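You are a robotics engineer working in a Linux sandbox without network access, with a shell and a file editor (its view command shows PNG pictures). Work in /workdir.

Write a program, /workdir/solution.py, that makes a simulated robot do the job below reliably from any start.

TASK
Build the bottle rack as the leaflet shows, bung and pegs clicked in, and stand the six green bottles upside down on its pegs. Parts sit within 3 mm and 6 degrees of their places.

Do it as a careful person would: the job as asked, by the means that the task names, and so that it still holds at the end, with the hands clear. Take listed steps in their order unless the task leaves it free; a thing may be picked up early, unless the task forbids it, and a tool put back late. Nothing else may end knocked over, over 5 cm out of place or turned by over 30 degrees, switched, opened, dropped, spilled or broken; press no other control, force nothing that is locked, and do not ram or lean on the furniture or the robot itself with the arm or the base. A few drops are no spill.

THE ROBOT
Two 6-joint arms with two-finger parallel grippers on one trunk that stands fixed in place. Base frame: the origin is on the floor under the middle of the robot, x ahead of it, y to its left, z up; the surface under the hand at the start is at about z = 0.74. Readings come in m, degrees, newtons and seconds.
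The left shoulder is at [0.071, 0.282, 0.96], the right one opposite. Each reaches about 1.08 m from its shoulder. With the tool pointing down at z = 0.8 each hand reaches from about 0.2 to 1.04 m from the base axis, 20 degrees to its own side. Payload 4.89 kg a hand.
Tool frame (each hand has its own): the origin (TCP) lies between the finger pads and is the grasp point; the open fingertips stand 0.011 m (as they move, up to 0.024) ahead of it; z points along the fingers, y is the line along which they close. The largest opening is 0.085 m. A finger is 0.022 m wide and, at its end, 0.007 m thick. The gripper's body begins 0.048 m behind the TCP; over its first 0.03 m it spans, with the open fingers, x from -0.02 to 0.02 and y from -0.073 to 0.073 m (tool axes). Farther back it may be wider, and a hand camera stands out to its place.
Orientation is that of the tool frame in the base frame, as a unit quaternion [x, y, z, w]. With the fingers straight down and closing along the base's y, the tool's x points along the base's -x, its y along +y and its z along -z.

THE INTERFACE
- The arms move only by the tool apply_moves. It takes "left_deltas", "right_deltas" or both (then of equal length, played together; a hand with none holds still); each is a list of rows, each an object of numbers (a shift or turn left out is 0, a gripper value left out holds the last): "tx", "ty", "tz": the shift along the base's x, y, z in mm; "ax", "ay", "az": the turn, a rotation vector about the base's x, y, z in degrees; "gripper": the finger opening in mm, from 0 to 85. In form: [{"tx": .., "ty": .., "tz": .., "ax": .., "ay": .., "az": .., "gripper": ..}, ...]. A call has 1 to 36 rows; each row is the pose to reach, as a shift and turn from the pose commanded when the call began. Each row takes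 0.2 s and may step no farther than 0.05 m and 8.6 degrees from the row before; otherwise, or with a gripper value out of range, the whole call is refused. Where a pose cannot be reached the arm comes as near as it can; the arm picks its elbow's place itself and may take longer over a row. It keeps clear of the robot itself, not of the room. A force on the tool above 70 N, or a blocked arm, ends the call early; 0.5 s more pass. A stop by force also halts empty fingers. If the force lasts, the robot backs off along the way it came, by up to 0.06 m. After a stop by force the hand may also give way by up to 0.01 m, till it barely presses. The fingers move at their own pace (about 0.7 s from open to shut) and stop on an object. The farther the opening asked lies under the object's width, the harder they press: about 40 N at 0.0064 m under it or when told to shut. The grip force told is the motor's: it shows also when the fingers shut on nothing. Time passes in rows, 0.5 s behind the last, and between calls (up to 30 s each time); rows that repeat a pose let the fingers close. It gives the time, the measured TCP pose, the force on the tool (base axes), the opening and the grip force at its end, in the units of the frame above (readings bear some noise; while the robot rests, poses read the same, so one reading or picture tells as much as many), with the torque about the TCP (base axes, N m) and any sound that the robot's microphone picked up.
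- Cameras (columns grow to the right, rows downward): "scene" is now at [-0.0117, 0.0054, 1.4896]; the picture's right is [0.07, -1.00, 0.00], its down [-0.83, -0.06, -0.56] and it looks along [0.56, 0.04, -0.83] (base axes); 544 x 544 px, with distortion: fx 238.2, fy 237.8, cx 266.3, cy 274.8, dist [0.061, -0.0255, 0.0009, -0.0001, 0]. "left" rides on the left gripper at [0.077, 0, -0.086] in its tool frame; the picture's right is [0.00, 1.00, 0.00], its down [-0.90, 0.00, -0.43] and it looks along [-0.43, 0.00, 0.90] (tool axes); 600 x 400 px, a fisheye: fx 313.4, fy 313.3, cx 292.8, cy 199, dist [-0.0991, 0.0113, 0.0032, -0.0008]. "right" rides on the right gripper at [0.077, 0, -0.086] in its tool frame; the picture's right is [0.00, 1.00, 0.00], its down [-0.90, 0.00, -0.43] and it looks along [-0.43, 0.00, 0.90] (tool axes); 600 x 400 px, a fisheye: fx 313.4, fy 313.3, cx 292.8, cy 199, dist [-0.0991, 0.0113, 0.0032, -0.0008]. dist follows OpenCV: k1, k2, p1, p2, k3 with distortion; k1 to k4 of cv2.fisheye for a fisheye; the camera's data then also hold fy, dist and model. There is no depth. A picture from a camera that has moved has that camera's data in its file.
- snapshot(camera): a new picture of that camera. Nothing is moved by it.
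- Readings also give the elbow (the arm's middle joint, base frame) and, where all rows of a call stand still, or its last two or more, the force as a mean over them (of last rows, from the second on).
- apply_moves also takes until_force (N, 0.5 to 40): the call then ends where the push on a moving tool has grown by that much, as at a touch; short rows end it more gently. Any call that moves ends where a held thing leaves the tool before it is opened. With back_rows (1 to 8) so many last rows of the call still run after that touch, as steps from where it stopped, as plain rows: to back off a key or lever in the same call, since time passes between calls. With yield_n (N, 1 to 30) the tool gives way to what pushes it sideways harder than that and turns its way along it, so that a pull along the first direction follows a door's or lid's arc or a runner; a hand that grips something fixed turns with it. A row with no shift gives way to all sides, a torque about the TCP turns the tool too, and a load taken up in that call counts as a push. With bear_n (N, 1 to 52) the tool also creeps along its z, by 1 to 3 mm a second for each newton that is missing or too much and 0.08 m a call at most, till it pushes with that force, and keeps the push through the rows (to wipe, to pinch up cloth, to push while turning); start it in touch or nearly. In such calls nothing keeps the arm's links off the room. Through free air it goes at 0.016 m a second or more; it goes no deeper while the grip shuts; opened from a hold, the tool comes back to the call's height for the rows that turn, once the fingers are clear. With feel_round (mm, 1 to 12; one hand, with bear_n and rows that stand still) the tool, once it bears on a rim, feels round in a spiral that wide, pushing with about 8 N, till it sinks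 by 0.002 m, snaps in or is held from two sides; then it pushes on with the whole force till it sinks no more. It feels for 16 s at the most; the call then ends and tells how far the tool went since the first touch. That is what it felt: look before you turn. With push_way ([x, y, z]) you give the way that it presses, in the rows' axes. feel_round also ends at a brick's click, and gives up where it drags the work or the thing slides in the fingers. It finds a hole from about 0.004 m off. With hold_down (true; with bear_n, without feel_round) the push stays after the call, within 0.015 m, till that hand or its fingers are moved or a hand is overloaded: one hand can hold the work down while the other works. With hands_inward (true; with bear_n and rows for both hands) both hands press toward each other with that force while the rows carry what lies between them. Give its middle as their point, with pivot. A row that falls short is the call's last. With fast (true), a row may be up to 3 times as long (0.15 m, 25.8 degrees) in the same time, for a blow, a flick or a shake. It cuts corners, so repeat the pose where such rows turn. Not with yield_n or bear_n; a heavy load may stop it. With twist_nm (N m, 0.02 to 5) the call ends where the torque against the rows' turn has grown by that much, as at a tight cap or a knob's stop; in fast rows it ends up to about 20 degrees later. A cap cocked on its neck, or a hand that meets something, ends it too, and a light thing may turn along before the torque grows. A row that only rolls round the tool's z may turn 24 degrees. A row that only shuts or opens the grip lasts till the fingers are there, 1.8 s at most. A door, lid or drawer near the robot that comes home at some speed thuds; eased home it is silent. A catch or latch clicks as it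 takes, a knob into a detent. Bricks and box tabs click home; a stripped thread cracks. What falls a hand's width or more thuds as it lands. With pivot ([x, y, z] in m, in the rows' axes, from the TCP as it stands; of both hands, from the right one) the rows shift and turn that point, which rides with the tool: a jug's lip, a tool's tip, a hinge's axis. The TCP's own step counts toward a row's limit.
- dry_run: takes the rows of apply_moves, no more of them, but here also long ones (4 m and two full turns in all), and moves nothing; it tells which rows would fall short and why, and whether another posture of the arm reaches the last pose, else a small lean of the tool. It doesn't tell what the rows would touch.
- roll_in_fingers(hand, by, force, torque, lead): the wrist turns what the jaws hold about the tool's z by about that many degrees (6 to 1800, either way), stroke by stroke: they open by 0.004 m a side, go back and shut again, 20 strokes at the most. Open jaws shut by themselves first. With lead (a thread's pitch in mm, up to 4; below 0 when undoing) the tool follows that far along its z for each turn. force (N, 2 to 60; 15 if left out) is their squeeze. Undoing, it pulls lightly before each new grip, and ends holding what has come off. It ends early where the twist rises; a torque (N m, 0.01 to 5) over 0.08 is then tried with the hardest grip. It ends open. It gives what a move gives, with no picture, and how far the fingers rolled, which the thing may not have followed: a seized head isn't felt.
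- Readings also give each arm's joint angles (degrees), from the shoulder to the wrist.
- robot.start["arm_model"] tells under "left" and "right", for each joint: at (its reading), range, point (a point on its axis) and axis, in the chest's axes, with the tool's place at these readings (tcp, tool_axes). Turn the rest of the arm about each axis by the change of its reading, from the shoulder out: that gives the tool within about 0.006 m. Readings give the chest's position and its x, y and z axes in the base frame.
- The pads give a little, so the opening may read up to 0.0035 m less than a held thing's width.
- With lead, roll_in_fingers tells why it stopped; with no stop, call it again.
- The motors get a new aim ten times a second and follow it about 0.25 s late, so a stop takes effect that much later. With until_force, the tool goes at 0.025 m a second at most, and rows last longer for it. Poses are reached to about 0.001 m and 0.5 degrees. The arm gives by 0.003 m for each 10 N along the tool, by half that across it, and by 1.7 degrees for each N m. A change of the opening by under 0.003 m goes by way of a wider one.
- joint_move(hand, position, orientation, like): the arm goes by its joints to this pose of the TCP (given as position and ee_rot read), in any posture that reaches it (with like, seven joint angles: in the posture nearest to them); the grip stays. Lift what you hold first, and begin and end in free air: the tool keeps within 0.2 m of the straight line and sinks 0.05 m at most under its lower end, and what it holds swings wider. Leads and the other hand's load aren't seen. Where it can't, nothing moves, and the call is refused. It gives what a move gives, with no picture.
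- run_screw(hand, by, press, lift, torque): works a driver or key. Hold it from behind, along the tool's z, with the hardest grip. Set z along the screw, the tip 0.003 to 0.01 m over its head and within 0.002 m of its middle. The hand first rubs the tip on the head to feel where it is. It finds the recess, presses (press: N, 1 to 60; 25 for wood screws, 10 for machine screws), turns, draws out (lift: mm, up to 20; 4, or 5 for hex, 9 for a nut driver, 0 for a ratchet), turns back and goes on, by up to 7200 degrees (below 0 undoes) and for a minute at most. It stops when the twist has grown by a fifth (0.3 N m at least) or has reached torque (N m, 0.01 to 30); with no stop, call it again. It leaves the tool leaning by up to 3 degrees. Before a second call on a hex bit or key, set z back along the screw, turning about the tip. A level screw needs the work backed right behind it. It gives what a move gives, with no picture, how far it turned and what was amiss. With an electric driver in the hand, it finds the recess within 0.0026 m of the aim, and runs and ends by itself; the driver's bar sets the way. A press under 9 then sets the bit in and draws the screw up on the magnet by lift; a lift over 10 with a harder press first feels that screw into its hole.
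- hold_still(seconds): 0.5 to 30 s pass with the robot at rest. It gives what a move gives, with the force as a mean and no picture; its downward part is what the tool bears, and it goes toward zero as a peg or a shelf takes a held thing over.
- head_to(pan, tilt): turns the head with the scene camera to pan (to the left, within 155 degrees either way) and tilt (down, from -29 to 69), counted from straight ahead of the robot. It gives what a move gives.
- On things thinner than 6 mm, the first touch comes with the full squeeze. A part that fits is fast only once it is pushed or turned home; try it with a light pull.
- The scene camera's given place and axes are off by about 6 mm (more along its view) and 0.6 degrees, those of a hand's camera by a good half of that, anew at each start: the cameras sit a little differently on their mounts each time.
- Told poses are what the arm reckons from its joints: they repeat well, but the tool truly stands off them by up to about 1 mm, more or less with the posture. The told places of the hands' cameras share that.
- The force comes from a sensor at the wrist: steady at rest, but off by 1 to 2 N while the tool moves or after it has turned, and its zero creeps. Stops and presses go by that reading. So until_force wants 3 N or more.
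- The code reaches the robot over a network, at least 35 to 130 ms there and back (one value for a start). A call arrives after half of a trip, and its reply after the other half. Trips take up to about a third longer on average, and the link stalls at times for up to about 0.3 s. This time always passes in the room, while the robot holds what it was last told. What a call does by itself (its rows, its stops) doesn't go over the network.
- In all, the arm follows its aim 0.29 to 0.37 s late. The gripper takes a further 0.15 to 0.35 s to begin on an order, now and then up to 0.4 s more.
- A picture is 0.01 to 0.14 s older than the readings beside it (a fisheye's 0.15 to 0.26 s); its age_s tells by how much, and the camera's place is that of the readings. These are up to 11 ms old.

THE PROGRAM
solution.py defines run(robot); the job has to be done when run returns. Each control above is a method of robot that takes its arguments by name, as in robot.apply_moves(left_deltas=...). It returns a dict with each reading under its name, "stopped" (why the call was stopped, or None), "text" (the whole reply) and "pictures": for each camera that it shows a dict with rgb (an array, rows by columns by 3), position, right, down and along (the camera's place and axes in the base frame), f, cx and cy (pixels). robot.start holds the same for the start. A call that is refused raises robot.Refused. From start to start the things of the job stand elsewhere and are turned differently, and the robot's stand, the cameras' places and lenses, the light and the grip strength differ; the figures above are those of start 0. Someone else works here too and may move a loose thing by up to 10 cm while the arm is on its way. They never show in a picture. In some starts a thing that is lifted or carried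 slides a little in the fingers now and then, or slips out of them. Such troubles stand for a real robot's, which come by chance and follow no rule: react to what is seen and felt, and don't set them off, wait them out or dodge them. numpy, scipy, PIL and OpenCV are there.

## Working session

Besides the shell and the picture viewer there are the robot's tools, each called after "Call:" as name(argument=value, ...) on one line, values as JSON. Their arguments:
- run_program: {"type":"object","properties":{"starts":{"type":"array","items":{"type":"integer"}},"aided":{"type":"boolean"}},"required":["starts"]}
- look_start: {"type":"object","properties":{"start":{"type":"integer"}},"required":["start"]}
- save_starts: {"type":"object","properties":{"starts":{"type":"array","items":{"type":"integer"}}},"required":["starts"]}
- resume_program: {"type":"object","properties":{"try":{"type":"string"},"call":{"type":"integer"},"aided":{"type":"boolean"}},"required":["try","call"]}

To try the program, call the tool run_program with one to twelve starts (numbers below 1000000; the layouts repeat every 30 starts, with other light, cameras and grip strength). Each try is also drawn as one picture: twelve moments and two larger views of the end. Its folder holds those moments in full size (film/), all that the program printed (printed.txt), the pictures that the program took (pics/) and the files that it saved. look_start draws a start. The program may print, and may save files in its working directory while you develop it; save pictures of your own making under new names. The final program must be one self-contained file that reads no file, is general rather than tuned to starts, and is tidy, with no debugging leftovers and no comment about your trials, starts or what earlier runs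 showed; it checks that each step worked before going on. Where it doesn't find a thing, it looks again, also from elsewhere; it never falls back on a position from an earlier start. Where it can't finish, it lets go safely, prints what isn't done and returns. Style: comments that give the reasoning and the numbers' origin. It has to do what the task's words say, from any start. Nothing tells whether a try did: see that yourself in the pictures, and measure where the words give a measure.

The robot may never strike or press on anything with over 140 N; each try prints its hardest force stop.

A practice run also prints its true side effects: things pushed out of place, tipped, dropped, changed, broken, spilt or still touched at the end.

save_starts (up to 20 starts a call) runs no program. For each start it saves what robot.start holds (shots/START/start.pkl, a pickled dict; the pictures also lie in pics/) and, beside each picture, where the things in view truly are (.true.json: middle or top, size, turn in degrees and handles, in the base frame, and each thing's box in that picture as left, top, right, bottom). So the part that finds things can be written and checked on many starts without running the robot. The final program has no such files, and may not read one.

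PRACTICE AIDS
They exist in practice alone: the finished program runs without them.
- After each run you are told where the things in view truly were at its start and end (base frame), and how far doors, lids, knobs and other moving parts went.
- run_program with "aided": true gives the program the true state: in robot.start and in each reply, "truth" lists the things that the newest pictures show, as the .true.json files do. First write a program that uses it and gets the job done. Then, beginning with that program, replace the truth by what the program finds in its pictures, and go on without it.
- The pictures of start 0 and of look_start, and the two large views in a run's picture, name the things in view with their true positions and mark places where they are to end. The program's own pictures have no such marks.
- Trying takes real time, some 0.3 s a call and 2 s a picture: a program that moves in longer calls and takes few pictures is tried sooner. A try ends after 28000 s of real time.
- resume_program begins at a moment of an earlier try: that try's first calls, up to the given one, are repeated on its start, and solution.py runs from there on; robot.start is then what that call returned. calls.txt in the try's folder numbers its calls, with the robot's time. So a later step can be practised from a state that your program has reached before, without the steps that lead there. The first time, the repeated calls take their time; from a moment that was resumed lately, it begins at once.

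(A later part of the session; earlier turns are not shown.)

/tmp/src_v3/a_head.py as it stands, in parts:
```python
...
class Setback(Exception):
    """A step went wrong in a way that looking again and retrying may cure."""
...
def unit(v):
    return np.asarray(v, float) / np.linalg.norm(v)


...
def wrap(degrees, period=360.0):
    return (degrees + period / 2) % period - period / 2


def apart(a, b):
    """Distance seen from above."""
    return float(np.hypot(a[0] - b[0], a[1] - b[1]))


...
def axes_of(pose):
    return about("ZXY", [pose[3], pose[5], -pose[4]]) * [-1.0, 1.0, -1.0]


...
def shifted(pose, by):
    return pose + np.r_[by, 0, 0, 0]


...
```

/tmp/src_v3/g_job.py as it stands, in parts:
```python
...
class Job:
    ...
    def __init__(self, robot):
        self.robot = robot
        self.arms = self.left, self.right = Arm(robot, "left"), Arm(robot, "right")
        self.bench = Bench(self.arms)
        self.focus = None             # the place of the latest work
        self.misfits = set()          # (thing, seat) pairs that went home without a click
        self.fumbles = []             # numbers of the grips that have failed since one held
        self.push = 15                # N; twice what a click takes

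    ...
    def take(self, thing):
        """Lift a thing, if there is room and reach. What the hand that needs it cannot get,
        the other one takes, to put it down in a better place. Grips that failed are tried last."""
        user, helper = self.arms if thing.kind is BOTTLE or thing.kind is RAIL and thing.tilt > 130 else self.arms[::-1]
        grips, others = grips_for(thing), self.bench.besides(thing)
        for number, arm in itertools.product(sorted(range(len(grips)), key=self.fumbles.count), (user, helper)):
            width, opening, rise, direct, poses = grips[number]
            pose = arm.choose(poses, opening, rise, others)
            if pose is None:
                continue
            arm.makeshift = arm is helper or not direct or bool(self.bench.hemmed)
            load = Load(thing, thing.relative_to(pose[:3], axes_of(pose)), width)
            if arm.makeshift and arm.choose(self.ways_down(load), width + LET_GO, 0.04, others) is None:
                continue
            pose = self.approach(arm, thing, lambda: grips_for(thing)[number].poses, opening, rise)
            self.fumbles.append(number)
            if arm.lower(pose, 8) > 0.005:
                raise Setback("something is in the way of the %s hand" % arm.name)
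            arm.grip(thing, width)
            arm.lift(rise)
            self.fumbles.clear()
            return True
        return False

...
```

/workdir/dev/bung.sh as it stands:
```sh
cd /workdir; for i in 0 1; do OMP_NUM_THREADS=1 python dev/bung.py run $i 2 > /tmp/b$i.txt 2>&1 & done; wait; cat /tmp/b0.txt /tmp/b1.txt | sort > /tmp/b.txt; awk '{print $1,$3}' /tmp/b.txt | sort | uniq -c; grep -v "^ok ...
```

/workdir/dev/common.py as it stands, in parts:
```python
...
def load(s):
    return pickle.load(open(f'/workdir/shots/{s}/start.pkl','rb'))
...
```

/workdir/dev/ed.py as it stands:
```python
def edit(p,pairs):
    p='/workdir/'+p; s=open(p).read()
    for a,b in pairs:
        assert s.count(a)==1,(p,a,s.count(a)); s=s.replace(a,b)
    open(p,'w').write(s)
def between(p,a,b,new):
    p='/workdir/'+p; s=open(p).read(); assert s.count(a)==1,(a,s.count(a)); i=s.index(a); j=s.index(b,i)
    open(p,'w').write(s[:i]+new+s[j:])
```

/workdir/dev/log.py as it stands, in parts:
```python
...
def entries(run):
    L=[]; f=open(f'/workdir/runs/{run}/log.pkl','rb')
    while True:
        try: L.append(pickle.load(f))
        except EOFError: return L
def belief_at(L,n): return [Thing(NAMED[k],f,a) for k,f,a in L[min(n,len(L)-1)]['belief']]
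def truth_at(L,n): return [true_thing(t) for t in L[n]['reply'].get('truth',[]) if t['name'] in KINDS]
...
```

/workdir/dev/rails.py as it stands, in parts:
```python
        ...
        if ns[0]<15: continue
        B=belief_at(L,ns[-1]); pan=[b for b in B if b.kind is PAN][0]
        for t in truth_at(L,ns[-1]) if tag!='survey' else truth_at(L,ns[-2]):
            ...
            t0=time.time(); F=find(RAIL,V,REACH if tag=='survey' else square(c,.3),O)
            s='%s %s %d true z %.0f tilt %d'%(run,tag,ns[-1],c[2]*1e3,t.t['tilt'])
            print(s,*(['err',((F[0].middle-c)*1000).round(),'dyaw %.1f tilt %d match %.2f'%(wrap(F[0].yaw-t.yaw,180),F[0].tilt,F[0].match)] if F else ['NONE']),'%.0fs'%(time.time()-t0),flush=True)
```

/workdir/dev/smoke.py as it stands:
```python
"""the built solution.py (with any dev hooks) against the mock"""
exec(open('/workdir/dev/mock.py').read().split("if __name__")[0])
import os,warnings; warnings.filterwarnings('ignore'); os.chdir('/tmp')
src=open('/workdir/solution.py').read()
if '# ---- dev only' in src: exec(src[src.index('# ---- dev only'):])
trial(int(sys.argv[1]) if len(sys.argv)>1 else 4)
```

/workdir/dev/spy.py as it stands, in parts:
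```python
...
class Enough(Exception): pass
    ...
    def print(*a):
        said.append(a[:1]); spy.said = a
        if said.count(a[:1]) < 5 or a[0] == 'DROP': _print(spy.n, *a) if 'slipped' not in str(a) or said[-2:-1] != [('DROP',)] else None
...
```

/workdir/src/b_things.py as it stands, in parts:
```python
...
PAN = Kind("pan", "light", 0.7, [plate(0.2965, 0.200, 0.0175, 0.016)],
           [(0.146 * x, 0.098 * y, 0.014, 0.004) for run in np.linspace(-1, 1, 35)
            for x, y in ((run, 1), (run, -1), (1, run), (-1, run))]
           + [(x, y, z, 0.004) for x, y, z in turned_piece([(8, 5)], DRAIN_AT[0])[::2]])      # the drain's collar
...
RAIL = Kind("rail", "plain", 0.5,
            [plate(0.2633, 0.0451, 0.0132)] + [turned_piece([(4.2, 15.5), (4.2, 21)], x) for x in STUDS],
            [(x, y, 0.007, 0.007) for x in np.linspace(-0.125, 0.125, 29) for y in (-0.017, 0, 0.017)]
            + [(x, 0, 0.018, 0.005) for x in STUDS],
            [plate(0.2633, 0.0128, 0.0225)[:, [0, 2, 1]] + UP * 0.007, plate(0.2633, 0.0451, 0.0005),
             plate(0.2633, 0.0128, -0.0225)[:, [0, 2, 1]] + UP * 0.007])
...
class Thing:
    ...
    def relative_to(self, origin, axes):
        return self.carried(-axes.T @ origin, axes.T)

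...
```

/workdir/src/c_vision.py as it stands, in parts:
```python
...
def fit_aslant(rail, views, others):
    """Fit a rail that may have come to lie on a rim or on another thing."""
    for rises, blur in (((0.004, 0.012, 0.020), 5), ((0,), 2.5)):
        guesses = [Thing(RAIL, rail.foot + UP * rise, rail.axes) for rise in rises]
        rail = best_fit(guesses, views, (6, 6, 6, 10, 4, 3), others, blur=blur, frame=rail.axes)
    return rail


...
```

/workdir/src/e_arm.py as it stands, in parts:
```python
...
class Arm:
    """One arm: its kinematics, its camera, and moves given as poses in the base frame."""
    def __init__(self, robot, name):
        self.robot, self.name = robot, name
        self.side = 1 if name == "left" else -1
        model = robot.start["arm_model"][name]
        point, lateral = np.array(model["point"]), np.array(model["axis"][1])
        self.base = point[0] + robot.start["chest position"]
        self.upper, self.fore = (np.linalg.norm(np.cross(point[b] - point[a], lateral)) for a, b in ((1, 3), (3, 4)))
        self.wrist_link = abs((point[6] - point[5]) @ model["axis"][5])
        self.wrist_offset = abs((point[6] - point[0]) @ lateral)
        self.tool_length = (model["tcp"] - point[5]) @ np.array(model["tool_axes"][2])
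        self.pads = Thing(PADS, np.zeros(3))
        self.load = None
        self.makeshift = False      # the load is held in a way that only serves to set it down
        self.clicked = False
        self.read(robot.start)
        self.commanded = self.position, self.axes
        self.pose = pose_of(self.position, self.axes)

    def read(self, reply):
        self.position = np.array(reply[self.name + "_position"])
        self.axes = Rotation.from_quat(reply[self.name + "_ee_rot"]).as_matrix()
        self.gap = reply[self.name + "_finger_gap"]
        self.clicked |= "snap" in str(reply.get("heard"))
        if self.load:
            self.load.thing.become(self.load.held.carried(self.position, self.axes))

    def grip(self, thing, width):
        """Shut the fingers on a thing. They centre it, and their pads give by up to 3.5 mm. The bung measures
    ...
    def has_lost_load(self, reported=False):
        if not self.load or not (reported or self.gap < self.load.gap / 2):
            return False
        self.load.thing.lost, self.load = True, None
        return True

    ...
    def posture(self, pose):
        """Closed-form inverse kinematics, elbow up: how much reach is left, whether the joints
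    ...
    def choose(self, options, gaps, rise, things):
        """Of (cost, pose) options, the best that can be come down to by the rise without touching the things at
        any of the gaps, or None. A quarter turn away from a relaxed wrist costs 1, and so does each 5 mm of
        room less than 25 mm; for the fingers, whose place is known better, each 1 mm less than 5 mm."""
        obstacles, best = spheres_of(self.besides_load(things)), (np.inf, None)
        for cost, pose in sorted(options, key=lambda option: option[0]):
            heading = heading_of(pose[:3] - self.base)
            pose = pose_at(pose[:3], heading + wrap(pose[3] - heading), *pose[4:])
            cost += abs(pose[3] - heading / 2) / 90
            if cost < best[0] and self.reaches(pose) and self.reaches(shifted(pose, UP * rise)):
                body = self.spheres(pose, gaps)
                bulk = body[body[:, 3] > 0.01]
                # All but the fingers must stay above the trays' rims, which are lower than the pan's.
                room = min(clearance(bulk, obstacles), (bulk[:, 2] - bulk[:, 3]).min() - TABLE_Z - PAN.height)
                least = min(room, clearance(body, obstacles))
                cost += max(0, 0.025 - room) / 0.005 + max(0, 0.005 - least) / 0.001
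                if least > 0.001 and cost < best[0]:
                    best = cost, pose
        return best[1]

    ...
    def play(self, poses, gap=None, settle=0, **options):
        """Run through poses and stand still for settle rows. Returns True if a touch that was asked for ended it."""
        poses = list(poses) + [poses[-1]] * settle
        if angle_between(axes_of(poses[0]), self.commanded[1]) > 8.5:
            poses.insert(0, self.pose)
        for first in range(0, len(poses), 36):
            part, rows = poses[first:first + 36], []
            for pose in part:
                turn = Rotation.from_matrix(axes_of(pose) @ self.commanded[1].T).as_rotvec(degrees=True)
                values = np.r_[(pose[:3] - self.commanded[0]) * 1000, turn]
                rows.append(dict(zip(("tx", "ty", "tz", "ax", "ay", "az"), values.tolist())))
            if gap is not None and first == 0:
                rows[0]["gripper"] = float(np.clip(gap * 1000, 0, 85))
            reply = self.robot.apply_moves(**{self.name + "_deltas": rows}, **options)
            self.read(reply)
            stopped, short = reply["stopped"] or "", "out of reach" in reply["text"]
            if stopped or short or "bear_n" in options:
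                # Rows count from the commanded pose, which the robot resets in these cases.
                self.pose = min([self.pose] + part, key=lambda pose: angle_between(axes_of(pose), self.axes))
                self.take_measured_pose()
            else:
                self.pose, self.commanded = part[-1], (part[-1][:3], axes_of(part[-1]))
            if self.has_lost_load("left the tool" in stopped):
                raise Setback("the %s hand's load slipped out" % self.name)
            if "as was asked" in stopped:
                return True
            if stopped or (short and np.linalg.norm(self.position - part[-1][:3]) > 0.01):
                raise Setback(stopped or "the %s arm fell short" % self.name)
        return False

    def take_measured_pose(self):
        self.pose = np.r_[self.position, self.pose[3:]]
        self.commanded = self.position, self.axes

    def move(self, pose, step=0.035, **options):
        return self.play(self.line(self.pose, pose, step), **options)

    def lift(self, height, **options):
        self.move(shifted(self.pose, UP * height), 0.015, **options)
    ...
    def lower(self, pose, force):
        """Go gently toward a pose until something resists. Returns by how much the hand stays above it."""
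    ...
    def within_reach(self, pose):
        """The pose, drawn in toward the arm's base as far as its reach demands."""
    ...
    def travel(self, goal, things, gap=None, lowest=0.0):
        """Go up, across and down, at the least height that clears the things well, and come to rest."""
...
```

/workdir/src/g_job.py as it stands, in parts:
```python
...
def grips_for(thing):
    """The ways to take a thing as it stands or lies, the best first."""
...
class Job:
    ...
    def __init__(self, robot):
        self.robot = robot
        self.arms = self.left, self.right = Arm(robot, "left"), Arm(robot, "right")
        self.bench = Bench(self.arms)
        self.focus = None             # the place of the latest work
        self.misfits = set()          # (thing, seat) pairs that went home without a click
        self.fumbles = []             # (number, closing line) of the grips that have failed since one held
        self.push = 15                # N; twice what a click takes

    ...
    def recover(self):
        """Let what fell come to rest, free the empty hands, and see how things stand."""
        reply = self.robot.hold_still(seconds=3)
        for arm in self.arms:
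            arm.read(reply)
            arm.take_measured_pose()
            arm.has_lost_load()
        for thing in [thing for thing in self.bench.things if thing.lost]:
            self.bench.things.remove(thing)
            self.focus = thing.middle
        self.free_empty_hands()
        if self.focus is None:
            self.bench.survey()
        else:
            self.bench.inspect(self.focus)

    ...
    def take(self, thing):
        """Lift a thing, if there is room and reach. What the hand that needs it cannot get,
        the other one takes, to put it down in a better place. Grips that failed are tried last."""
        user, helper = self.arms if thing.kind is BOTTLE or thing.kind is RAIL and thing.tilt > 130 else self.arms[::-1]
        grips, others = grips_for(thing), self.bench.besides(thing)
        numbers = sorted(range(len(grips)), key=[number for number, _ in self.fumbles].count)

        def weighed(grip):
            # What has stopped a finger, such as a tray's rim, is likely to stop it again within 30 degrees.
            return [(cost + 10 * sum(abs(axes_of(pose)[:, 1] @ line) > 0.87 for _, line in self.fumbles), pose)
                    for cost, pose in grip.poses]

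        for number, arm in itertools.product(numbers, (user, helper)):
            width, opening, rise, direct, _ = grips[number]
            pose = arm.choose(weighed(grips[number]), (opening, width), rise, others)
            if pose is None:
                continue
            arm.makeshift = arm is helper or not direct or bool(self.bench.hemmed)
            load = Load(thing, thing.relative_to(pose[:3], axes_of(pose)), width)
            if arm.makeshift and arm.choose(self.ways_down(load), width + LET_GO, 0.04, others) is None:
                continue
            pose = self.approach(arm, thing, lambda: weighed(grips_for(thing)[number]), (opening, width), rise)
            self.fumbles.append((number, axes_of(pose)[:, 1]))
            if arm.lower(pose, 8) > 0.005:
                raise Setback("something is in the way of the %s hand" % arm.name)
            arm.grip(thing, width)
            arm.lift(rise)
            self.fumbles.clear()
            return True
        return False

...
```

```bash
cd /workdir && sed -i 's/; pan=\[b for b in B if b.kind is PAN\]\[0\]//' dev/rails.py; for i in 0 1; do OMP_NUM_THREADS=1 timeout 560 python dev/rails.py $i 2 > /tmp/c$i.txt 2>&1 & done; wait; sort /tmp/c0.txt /tmp/c1.txt; python dev/log.py 024_start16 55 80 | cut -c1-140 | grep -v "look_round/travel\|survey/travel\|(same)"; python dev/log.py 024_start23 52 84 | cut -c1-140 | grep -v "look_round/travel\|survey/travel\|(same)"
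```

```text
016_start10 inspect 108 true z 760 tilt 180 err [-1. -0. -5.] dyaw -0.5 tilt 179 match 0.97 6s
016_start10 inspect 74 true z 760 tilt 180 err [-3. -1.  4.] dyaw 0.2 tilt 176 match 0.96 6s
016_start10 survey 90 true z 760 tilt 180 err [-1. -1. -5.] dyaw 0.1 tilt 179 match 0.94 14s
018_start15 inspect 308 true z 773 tilt 89 NONE 10s
018_start15 inspect 322 true z 773 tilt 89 NONE 11s
018_start15 inspect 336 true z 773 tilt 89 err [ -23. -240.   -5.] dyaw 20.4 tilt 42 match 0.53 9s
018_start8 inspect 40 true z 755 tilt 0 err [-1.  0. -1.] dyaw -0.2 tilt 0 match 0.94 2s
024_start16 inspect 40 true z 769 tilt 0 err [ 1. -2. -6.] dyaw -0.2 tilt 0 match 0.94 2s
024_start16 inspect 54 true z 769 tilt 0 err [ 1. -3. -6.] dyaw -0.3 tilt 0 match 0.89 2s
024_start17 inspect 40 true z 755 tilt 0 err [ 1.  0. -1.] dyaw -0.2 tilt 0 match 0.82 2s
024_start17 inspect 53 true z 755 tilt 0 err [ 1. -1. -1.] dyaw -0.8 tilt 0 match 0.89 2s
024_start17 inspect 67 true z 769 tilt 0 err [ 0.  1. -3.] dyaw -0.2 tilt 0 match 0.92 2s
024_start18 inspect 40 true z 755 tilt 0 err [-1.  1. -1.] dyaw 0.2 tilt 0 match 0.92 2s
024_start20 inspect 39 true z 764 tilt 0 err [-0.  0. -3.] dyaw 0.1 tilt 0 match 0.86 2s
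024_start20 inspect 55 true z 755 tilt 0 err [-1. -1. -1.] dyaw 0.5 tilt 0 match 0.95 2s
024_start21 inspect 40 true z 755 tilt 0 err [ 2. -1. -1.] dyaw 0.6 tilt 0 match 0.96 2s
024_start21 inspect 54 true z 755 tilt 0 err [ 2. -2. -1.] dyaw 0.5 tilt 0 match 0.85 2s
024_start22 inspect 40 true z 761 tilt 9 err [ 2. -0. -2.] dyaw -0.4 tilt 0 match 0.72 2s
024_start22 inspect 54 true z 769 tilt 0 err [ 1.  1. -3.] dyaw 0.4 tilt 0 match 0.93 2s
024_start23 inspect 38 true z 755 tilt 0 err [-1.  0. -1.] dyaw 0.4 tilt 0 match 0.92 2s
024_start23 inspect 52 true z 761 tilt 8 err [-0. -0. -7.] dyaw 0.6 tilt 0 match 0.87 2s
024_start23 inspect 81 true z 755 tilt 0 err [-1.  1. -1.] dyaw 0.0 tilt 0 match 0.83 2s
024_start24 inspect 41 true z 755 tilt 0 err [ 2. -2. -1.] dyaw 0.4 tilt 0 match 0.76 2s
024_start24 inspect 51 true z 755 tilt 0 err [ 1. -1. -1.] dyaw -0.0 tilt 0 match 0.79 2s
024_start24 inspect 65 true z 768 tilt 3 err [ 1. -1. -3.] dyaw -0.1 tilt 2 match 0.81 3s
024_start24 inspect 88 true z 768 tilt 3 err [ 1. -2. -3.] dyaw -0.0 tilt 2 match 0.80 3s
024_start24 survey 81 true z 768 tilt 3 err [  1.  -3. -11.] dyaw 0.0 tilt 1 match 0.86 6s
55 fetch/take/approach/travel r 600 -34 831 58 -0 -0 g54 F[1 0 0]
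56 fetch/take/approach/look
        rail true [0.599, -0.031, 0.769] yaw 58 tilt 0 | err [ 2 -1 -6] dyaw -0.3 tilt 0
57 fetch/take/lower r 600 -31 781 57 0 0 g54 F[0 0 0]
58 fetch/take/grip/fingers r 600 -31 781 57 0 0 g46 F[0 0 0]
59 fetch/take/lift r 600 -31 830 57 0 0 g46 F[ 0  0 -1]
60 lay_rail/approach/travel r 626 47 812 82 0 1 g46 F[ 1  0 -1]
61 lay_rail/approach/look
62 lay_rail/move_exactly r 627 48 787 82 0 0 g46 F[ 1  0 -1]
63 lay_rail/lower r 628 48 768 82 0 0 g46 F[-1  1  0]
64 lay_rail/release/fingers r 628 48 768 82 0 0 g56 F[1 0 0]
65 lay_rail/lift r 628 48 808 82 0 0 g56 F[0 0 0]
67 lay_rail/inspect/look_round/look
69 lay_rail/inspect/look_round/look
71 lay_rail/inspect/look_round/look
  >> Setback: a rail has not gone down between its ribs.
72  r 594 -24 979 102 0 -0 g85 F[0 0 0]
74 inspect/look_round/look
76 inspect/look_round/look
78 inspect/look_round/look
79 fetch/take/approach/travel r 535 -276 821 0 -0 0 g54 F[-3 -1  2]
80 fetch/take/approach/look
52 inspect/look_round/look
        rail true [0.608, -0.239, 0.761] yaw -7 tilt 8 | err [ 0  0 -7] dyaw 0.6 tilt 0
53 fetch/take/approach/travel r 608 -239 821 -6 -0 0 g54 F[0 0 0]
54 fetch/take/approach/look
        rail true [0.608, -0.239, 0.761] yaw -7 tilt 8 | err [ 1  0 -7] dyaw 0.8 tilt 0
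55 fetch/take/lower r 608 -240 773 -6 0 0 g54 F[ 0 -1  3]
56 fetch/take/grip/fingers r 609 -239 774 -6 0 0 g47 F[-1  2  8]
57 fetch/take/lift r 609 -240 822 -6 -0 0 g47 F[ 0  0 -1]
58 lay_rail/approach/travel r 672 -35 815 87 1 1 g47 F[-2 -1 -1]
59 lay_rail/approach/look
        rail true [0.673, -0.035, 0.801] yaw 87 tilt 8 | err [ 0  0 -2] dyaw 0.2 tilt 0
60 lay_rail/move_exactly r 674 -35 787 88 1 1 g47 F[-2 -1 -1]
61 lay_rail/move_exactly r 673 -35 787 87 1 1 g47 F[-1 -1 -1]
62 lay_rail/lower r 674 -35 772 87 1 1 g47 F[0 0 1] STOP stopped in row 6 (right hand): the force
63 lay_rail/lower r 674 -35 772 87 1 0 g47 F[0 0 0] STOP stopped in row 3 (right hand): the force
64 lay_rail/release/fingers r 674 -35 772 87 1 0 g56 F[0 0 0]
65 lay_rail/lift r 674 -35 812 87 1 1 g56 F[ 0  0 -1]
67 lay_rail/inspect/look_round/look
69 lay_rail/inspect/look_round/look
71 lay_rail/inspect/look_round/look
72 fetch/take/approach/travel r 585 -324 822 0 0 0 g54 F[1 1 0]
73 fetch/take/approach/look
        rail true [0.576, -0.246, 0.755] yaw 0 tilt 0 | err [  9 -78  -1] dyaw -0.1 tilt 0
  >> Setback: a rail is not where it was seen.
74  r 585 -324 822 0 0 0 g54 F[2 1 0]
75 free_empty_hands/release/fingers r 585 -324 822 -0 -0 -0 g69 F[2 1 0]
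77 inspect/look_round/look
        rail true [0.576, -0.244, 0.755] yaw 0 tilt 0 | err [  9 -80  -1] dyaw -0.1 tilt 0
81 inspect/look_round/look
82 fetch/take/approach/travel r 575 -243 822 0 -0 -0 g54 F[2 1 0]
83 fetch/take/approach/look
84 fetch/take/lower r 575 -244 773 0 -0 -0 g54 F[ 0 -1  4]
```

```bash
cd /workdir && python - <<'E'
s=open('dev/rails.py').read()
s=s.replace("            s='%s %s","            if F: F=[fit_aslant(F[0],V,O)]\n            s='%s %s")
open('/tmp/r2.py','w').write(s)
E
for i in 0 1; do OMP_NUM_THREADS=1 timeout 560 python /tmp/r2.py $i 2 '024*' > /tmp/c$i.txt 2>&1 & done; wait; sort /tmp/c0.txt /tmp/c1.txt
cat > /tmp/a.py <<'E'
import sys; sys.argv=['x']; __name__='x'
exec(open('/workdir/dev/log.py').read())
L=entries('024_start16')
for n in (66,72,79):
    B=belief_at(L,n); pan=[b for b in B if b.kind is PAN][0]
    print(n,pan.foot*1e3,pan.yaw,[(r.relative_to(pan.foot,pan.axes).foot*1e3,wrap(r.yaw-pan.yaw,180),r.tilt) for r in B if r.kind is RAIL])
print([t.t for t in truth_at(L,71) if t.kind in(PAN,RAIL)])
E
python /tmp/a.py
```

```text
024_start16 inspect 40 true z 769 tilt 0 err [ 1. -2. -5.] dyaw -0.1 tilt 1 match 0.94 2s
024_start16 inspect 54 true z 769 tilt 0 err [ 1. -3. -6.] dyaw -0.4 tilt 1 match 0.89 2s
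024_start17 inspect 40 true z 755 tilt 0 err [1. 0. 2.] dyaw -0.3 tilt 0 match 0.81 2s
024_start17 inspect 53 true z 755 tilt 0 err [ 1. -1.  1.] dyaw -0.8 tilt 0 match 0.89 3s
024_start17 inspect 67 true z 769 tilt 0 err [ 0.  1. -2.] dyaw -0.2 tilt 2 match 0.92 2s
024_start18 inspect 40 true z 755 tilt 0 err [-0.  1.  2.] dyaw 0.6 tilt 2 match 0.94 3s
024_start20 inspect 39 true z 764 tilt 0 err [-2. -0.  1.] dyaw 0.2 tilt 2 match 0.92 2s
024_start20 inspect 55 true z 755 tilt 0 err [-1. -1. -1.] dyaw 0.4 tilt 1 match 0.95 3s
024_start21 inspect 40 true z 755 tilt 0 err [ 2. -1. -7.] dyaw 0.6 tilt 1 match 0.96 2s
024_start21 inspect 54 true z 755 tilt 0 err [ 2. -2. -5.] dyaw 0.6 tilt 1 match 0.84 3s
024_start22 inspect 40 true z 761 tilt 9 err [ 1.  1. -1.] dyaw -0.1 tilt 9 match 0.87 2s
024_start22 inspect 54 true z 769 tilt 0 err [ 1.  1. -3.] dyaw 0.4 tilt 1 match 0.93 3s
024_start23 inspect 38 true z 755 tilt 0 err [-0.  0. -1.] dyaw 0.4 tilt 0 match 0.91 2s
024_start23 inspect 52 true z 761 tilt 8 err [ 0.  0. -2.] dyaw 0.5 tilt 8 match 0.92 3s
024_start23 inspect 81 true z 755 tilt 0 err [-0.  0. -1.] dyaw 0.2 tilt 2 match 0.80 3s
024_start24 inspect 41 true z 755 tilt 0 err [ 2. -2. -9.] dyaw 0.3 tilt 6 match 0.76 3s
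024_start24 inspect 51 true z 755 tilt 0 err [ 1. -1. -4.] dyaw 0.0 tilt 1 match 0.82 3s
024_start24 inspect 65 true z 768 tilt 3 err [ 1. -1. -3.] dyaw -0.1 tilt 2 match 0.81 4s
024_start24 inspect 88 true z 768 tilt 3 err [ 1. -2. -3.] dyaw -0.1 tilt 2 match 0.80 4s
024_start24 survey 81 true z 768 tilt 3 err [ 1. -3. -5.] dyaw 0.0 tilt 1 match 0.86 10s
66 [577.2   52.61 740.  ] -97.58103469724831 [(array([331.36,   1.56,   3.5 ]), -82.7243572164561, 1.2074182697257333e-06), (array([ 0., 52.,  4.]), 0.0, 0.0)]
72 [575.    52.22 740.  ] -97.5866779125439 [(array([330.68,   3.72,   3.5 ]), -82.71871400116052, 1.2074182697257333e-06), (array([-0.4 , 55.77,  3.5 ]), 0.09002092326500133, 0.0)]
79 [574.97  52.28 740.  ] -97.52383801753811 [(array([330.74,   3.4 ,   3.5 ]), -82.78155389616632, 1.2074182697257333e-06), (array([ 0.37, 52.95,  3.5 ]), 0.2316932731197312, 0.0)]
[{'name': 'drip pan', 'centre': [0.576, 0.054, 0.749], 'size': [0.296, 0.2, 0.018], 'yaw': -98.0, 'tilt': 0, 'foot_top_z': [0.74, 0.758]}, {'name': 'peg rail', 'centre': [0.628, 0.047, 0.755], 'size': [0.264, 0.046, 0.023], 'yaw': 82.0, 'tilt': 0, 'foot_top_z': [0.744, 0.767]}, {'name': 'peg rail', 'centre': [0.535, -0.274, 0.755], 'size': [0.264, 0.046, 0.023], 'yaw': 0.0, 'tilt': 0, 'foot_top_z': [0.744, 0.767]}]
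```

```bash
cd /workdir && cat > /tmp/e.py <<'E'
exec(open('/workdir/dev/ed.py').read())
edit('src/g_job.py',[
("self.fumbles = []             # (number, closing line) of the grips that have failed since one held","self.fumbles = []             # numbers of the grips that have failed since one held"),
("""        numbers = sorted(range(len(grips)), key=[number for number, _ in self.fumbles].count)

        def weighed(grip):
            # What has stopped a finger, such as a tray's rim, is likely to stop it again within 30 degrees.
            return [(cost + 10 * sum(abs(axes_of(pose)[:, 1] @ line) > 0.87 for _, line in self.fumbles), pose)
                    for cost, pose in grip.poses]

        for number, arm in itertools.product(numbers, (user, helper)):
            width, opening, rise, direct, _ = grips[number]
            pose = arm.choose(weighed(grips[number]), (opening, width), rise, others)
""","""        for number, arm in itertools.product(sorted(range(len(grips)), key=self.fumbles.count), (user, helper)):
            width, opening, rise, direct, poses = grips[number]
            pose = arm.choose(poses, (opening, width), rise, others)
"""),
("""lambda: weighed(grips_for(thing)[number]), (opening, width), rise)
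            self.fumbles.append((number, axes_of(pose)[:, 1]))
            if arm.lower(pose, 8) > 0.005:
""","""lambda: grips_for(thing)[number].poses, (opening, width), rise)
            self.fumbles.append(number)
            if arm.lower(pose, 8) > 0.005:
                arm.blocked.append(pose)
"""),
("""            arm.has_lost_load()
        for thing""","""            arm.has_lost_load()
            arm.back_off()
        for thing"""),
])
edit('src/e_arm.py',[
("""        self.clicked = False
        self.read(robot.start)""","""        self.clicked = False
        self.blocked = []           # poses that could not be got to, as for a tray's rim or the robot's own body
        self.way_back = []          # the last poses before the latest such stop
        self.read(robot.start)"""),
("""        room less than 25 mm; for the fingers, whose place is known better, each 1 mm less than 5 mm.\"\"\"
""","""        room less than 25 mm; for the fingers, whose place is known better, each 1 mm less than 5 mm.
        Being like a pose that was blocked costs more than all of that.\"\"\"
"""),
("""            cost += abs(pose[3] - heading / 2) / 90
""","""            cost += abs(pose[3] - heading / 2) / 90
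            cost += 12 * sum(apart(pose, other) < 0.03 and abs(pose[3] - other[3]) < 35 for other in self.blocked)
"""),
("""        poses = list(poses) + [poses[-1]] * settle
        if angle""","""        start, poses = self.pose, list(poses) + [poses[-1]] * settle
        if angle"""),
("""> 0.01):
                raise Setback(stopped or "the %s arm fell short" % self.name)
        return False
""","""> 0.01):
                reached = np.linalg.norm(np.array(poses)[:, :3] - self.position, axis=1).argmin()
                self.blocked.append(poses[-1])
                self.way_back = ([start] + poses[:reached])[-3:]
                raise Setback(stopped or "the %s arm fell short" % self.name)
        return False

    def back_off(self):
        way_back, self.way_back = self.way_back, []
        for pose in reversed(way_back):
            self.move(pose)
"""),
])
E
python /tmp/e.py; cat > /tmp/a.py <<'E'
import sys; sys.argv=['x']; __name__='x'
exec(open('/workdir/dev/log.py').read())
R=[]
for f in sorted(glob.glob('/workdir/runs/0*/log.pkl')):
    run=f.split('/')[-2]; L=entries(run); m={}
    for e in L[1:]:
        r=e['reply']
        if 'out of reach' in r.get('text','') and not(run=='024_start24' and e['n']>145):
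            t=[l for l in r['text'].split('\n') if 'out of reach' in l][0]; h=t.split()[0]
            print(run,e['n'],'/'.join(e['stack'][-4:]),np.round(r[h+'_joint angles']),t[55:200])
        for h in('left','right'):
            if h+'_joint angles' in r: m[h]=max(m.get(h,(0,)),(r[h+'_joint angles'][3],r[h+'_joint angles'][1],e['n']))
    R.append((run,m))
for r in sorted(R,key=lambda r:-max(x[0] for x in r[1].values()))[:8]: print(r)
E
python /tmp/a.py
```

```text
024_start24 141 take/approach/travel/play [-11. -78.   0. 158. 112.  81.  43.] n: row 9 (row 9: the arm would meet the robot's body; short by 0.004 m and 1.0 degrees)
024_start24 144 inspect/look_round/travel/play [-20. -84.   0. 156. 100.  73.  30.] n: row 3 (row 3: the arm would meet the robot's body; short by 0.004 m and 6.0 degrees)Traceback (most recent call last):
  File "/tmp/a.py", line 14, in <module>
    for r in sorted(R,key=lambda r:-max(x[0] for x in r[1].values()))[:8]: print(r)
             ~~~~~~^^^^^^^^^^^^^^^^^^^^^^^^^^^^^^^^^^^^^^^^^^^^^^^^^^
  File "/tmp/a.py", line 14, in <lambda>
    for r in sorted(R,key=lambda r:-max(x[0] for x in r[1].values()))[:8]: print(r)
                                    ~~~^^^^^^^^^^^^^^^^^^^^^^^^^^^^^
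ValueError: max() iterable argument is empty
```

```bash
cd /workdir && grep -n "posture" dev/*.py | cut -c1-260; cat > /tmp/e.py <<'E'
exec(open('/workdir/dev/ed.py').read())
between('src/e_arm.py',"    def within_reach(","    def travel(",'''    def within_reach(self, pose):
        """The pose, drawn toward the arm's base if it is too far, or away if the elbow would fold beyond 155 degrees."""
        inward = unit((self.base - pose[:3]) * [1, 1, 0])
        for _ in range(8):
            spare = self.posture(pose)[0]
            if 0.004 <= spare <= 0.64:
                break
            pose = shifted(pose, (np.clip(spare, 0.005, 0.635) - spare) * inward)
        return pose

''')
E
python /tmp/e.py; python - <<'E'
import pickle,numpy as np,sys
sys.path.insert(0,'/workdir/dev'); exec(open('/workdir/dev/lab.py').read())
class R: start=pickle.load(open('/workdir/shots/0/start.pkl','rb'))
a=Arm(R,'left'); print(a.upper,a.fore,a.upper+a.fore-np.sqrt(a.upper**2+a.fore**2+2*a.upper*a.fore*np.cos(np.radians(155))))
E
```

```text
dev/mock.py:143:        p,R=s.P[h]; a=s.arm[h]; pose=pose_of(p,R@about('x',1e-3)); spare,ok,_=a.posture(pose)
dev/mock.py:144:        if spare<0 or not ok: s.say('BAD posture',h,pose.round(2),round(spare,3),ok)
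dev/mock.py:146:        if np.abs(a.posture(pose)[2]-a.posture(pose_of(p0,R0@about('x',1e-3)))[2]).max()>0.11: s.say('BAD jump',h,pose.round(2))
0.4249823310941465 0.39191127748774474 0.6371616507712408
```

```bash
cd /workdir && sed -i 's/if 0.004 <= spare <= 0.64:/if 0.004 <= spare <= 0.637:/; s/np.clip(spare, 0.005, 0.635)/np.clip(spare, 0.005, 0.63)/' src/e_arm.py; sh dev/build.sh spy "{'peg': (0.2,2), 'bottle': (0.25,2), 'calls': 680}" && timeout 500 python dev/smoke.py 3 | tail -12
```

```text
built
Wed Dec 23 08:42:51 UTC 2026
143 DROP bottle left [0.6  0.1  1.12]
169 DROP bottle left [0.51 0.02 1.05]
347 The rack is built and holds the six bottles.
3 0 OK  bad 1 time 695 calls 347 pics 72 cpu 16 minroom 0.0119 peg 156
      144 let go bottle drop 0.199 -> [0.57 0.1  0.79] tilt 90 yaw -45
      163 let go bottle drop 0.000 -> [ 0.41 -0.06  0.81] tilt 0 yaw 150
      170 let go bottle drop 0.155 -> [ 0.47 -0.01  0.77] tilt 90 yaw -124
      189 let go bottle drop 0.000 -> [ 0.41 -0.06  0.81] tilt 0 yaw 120
```

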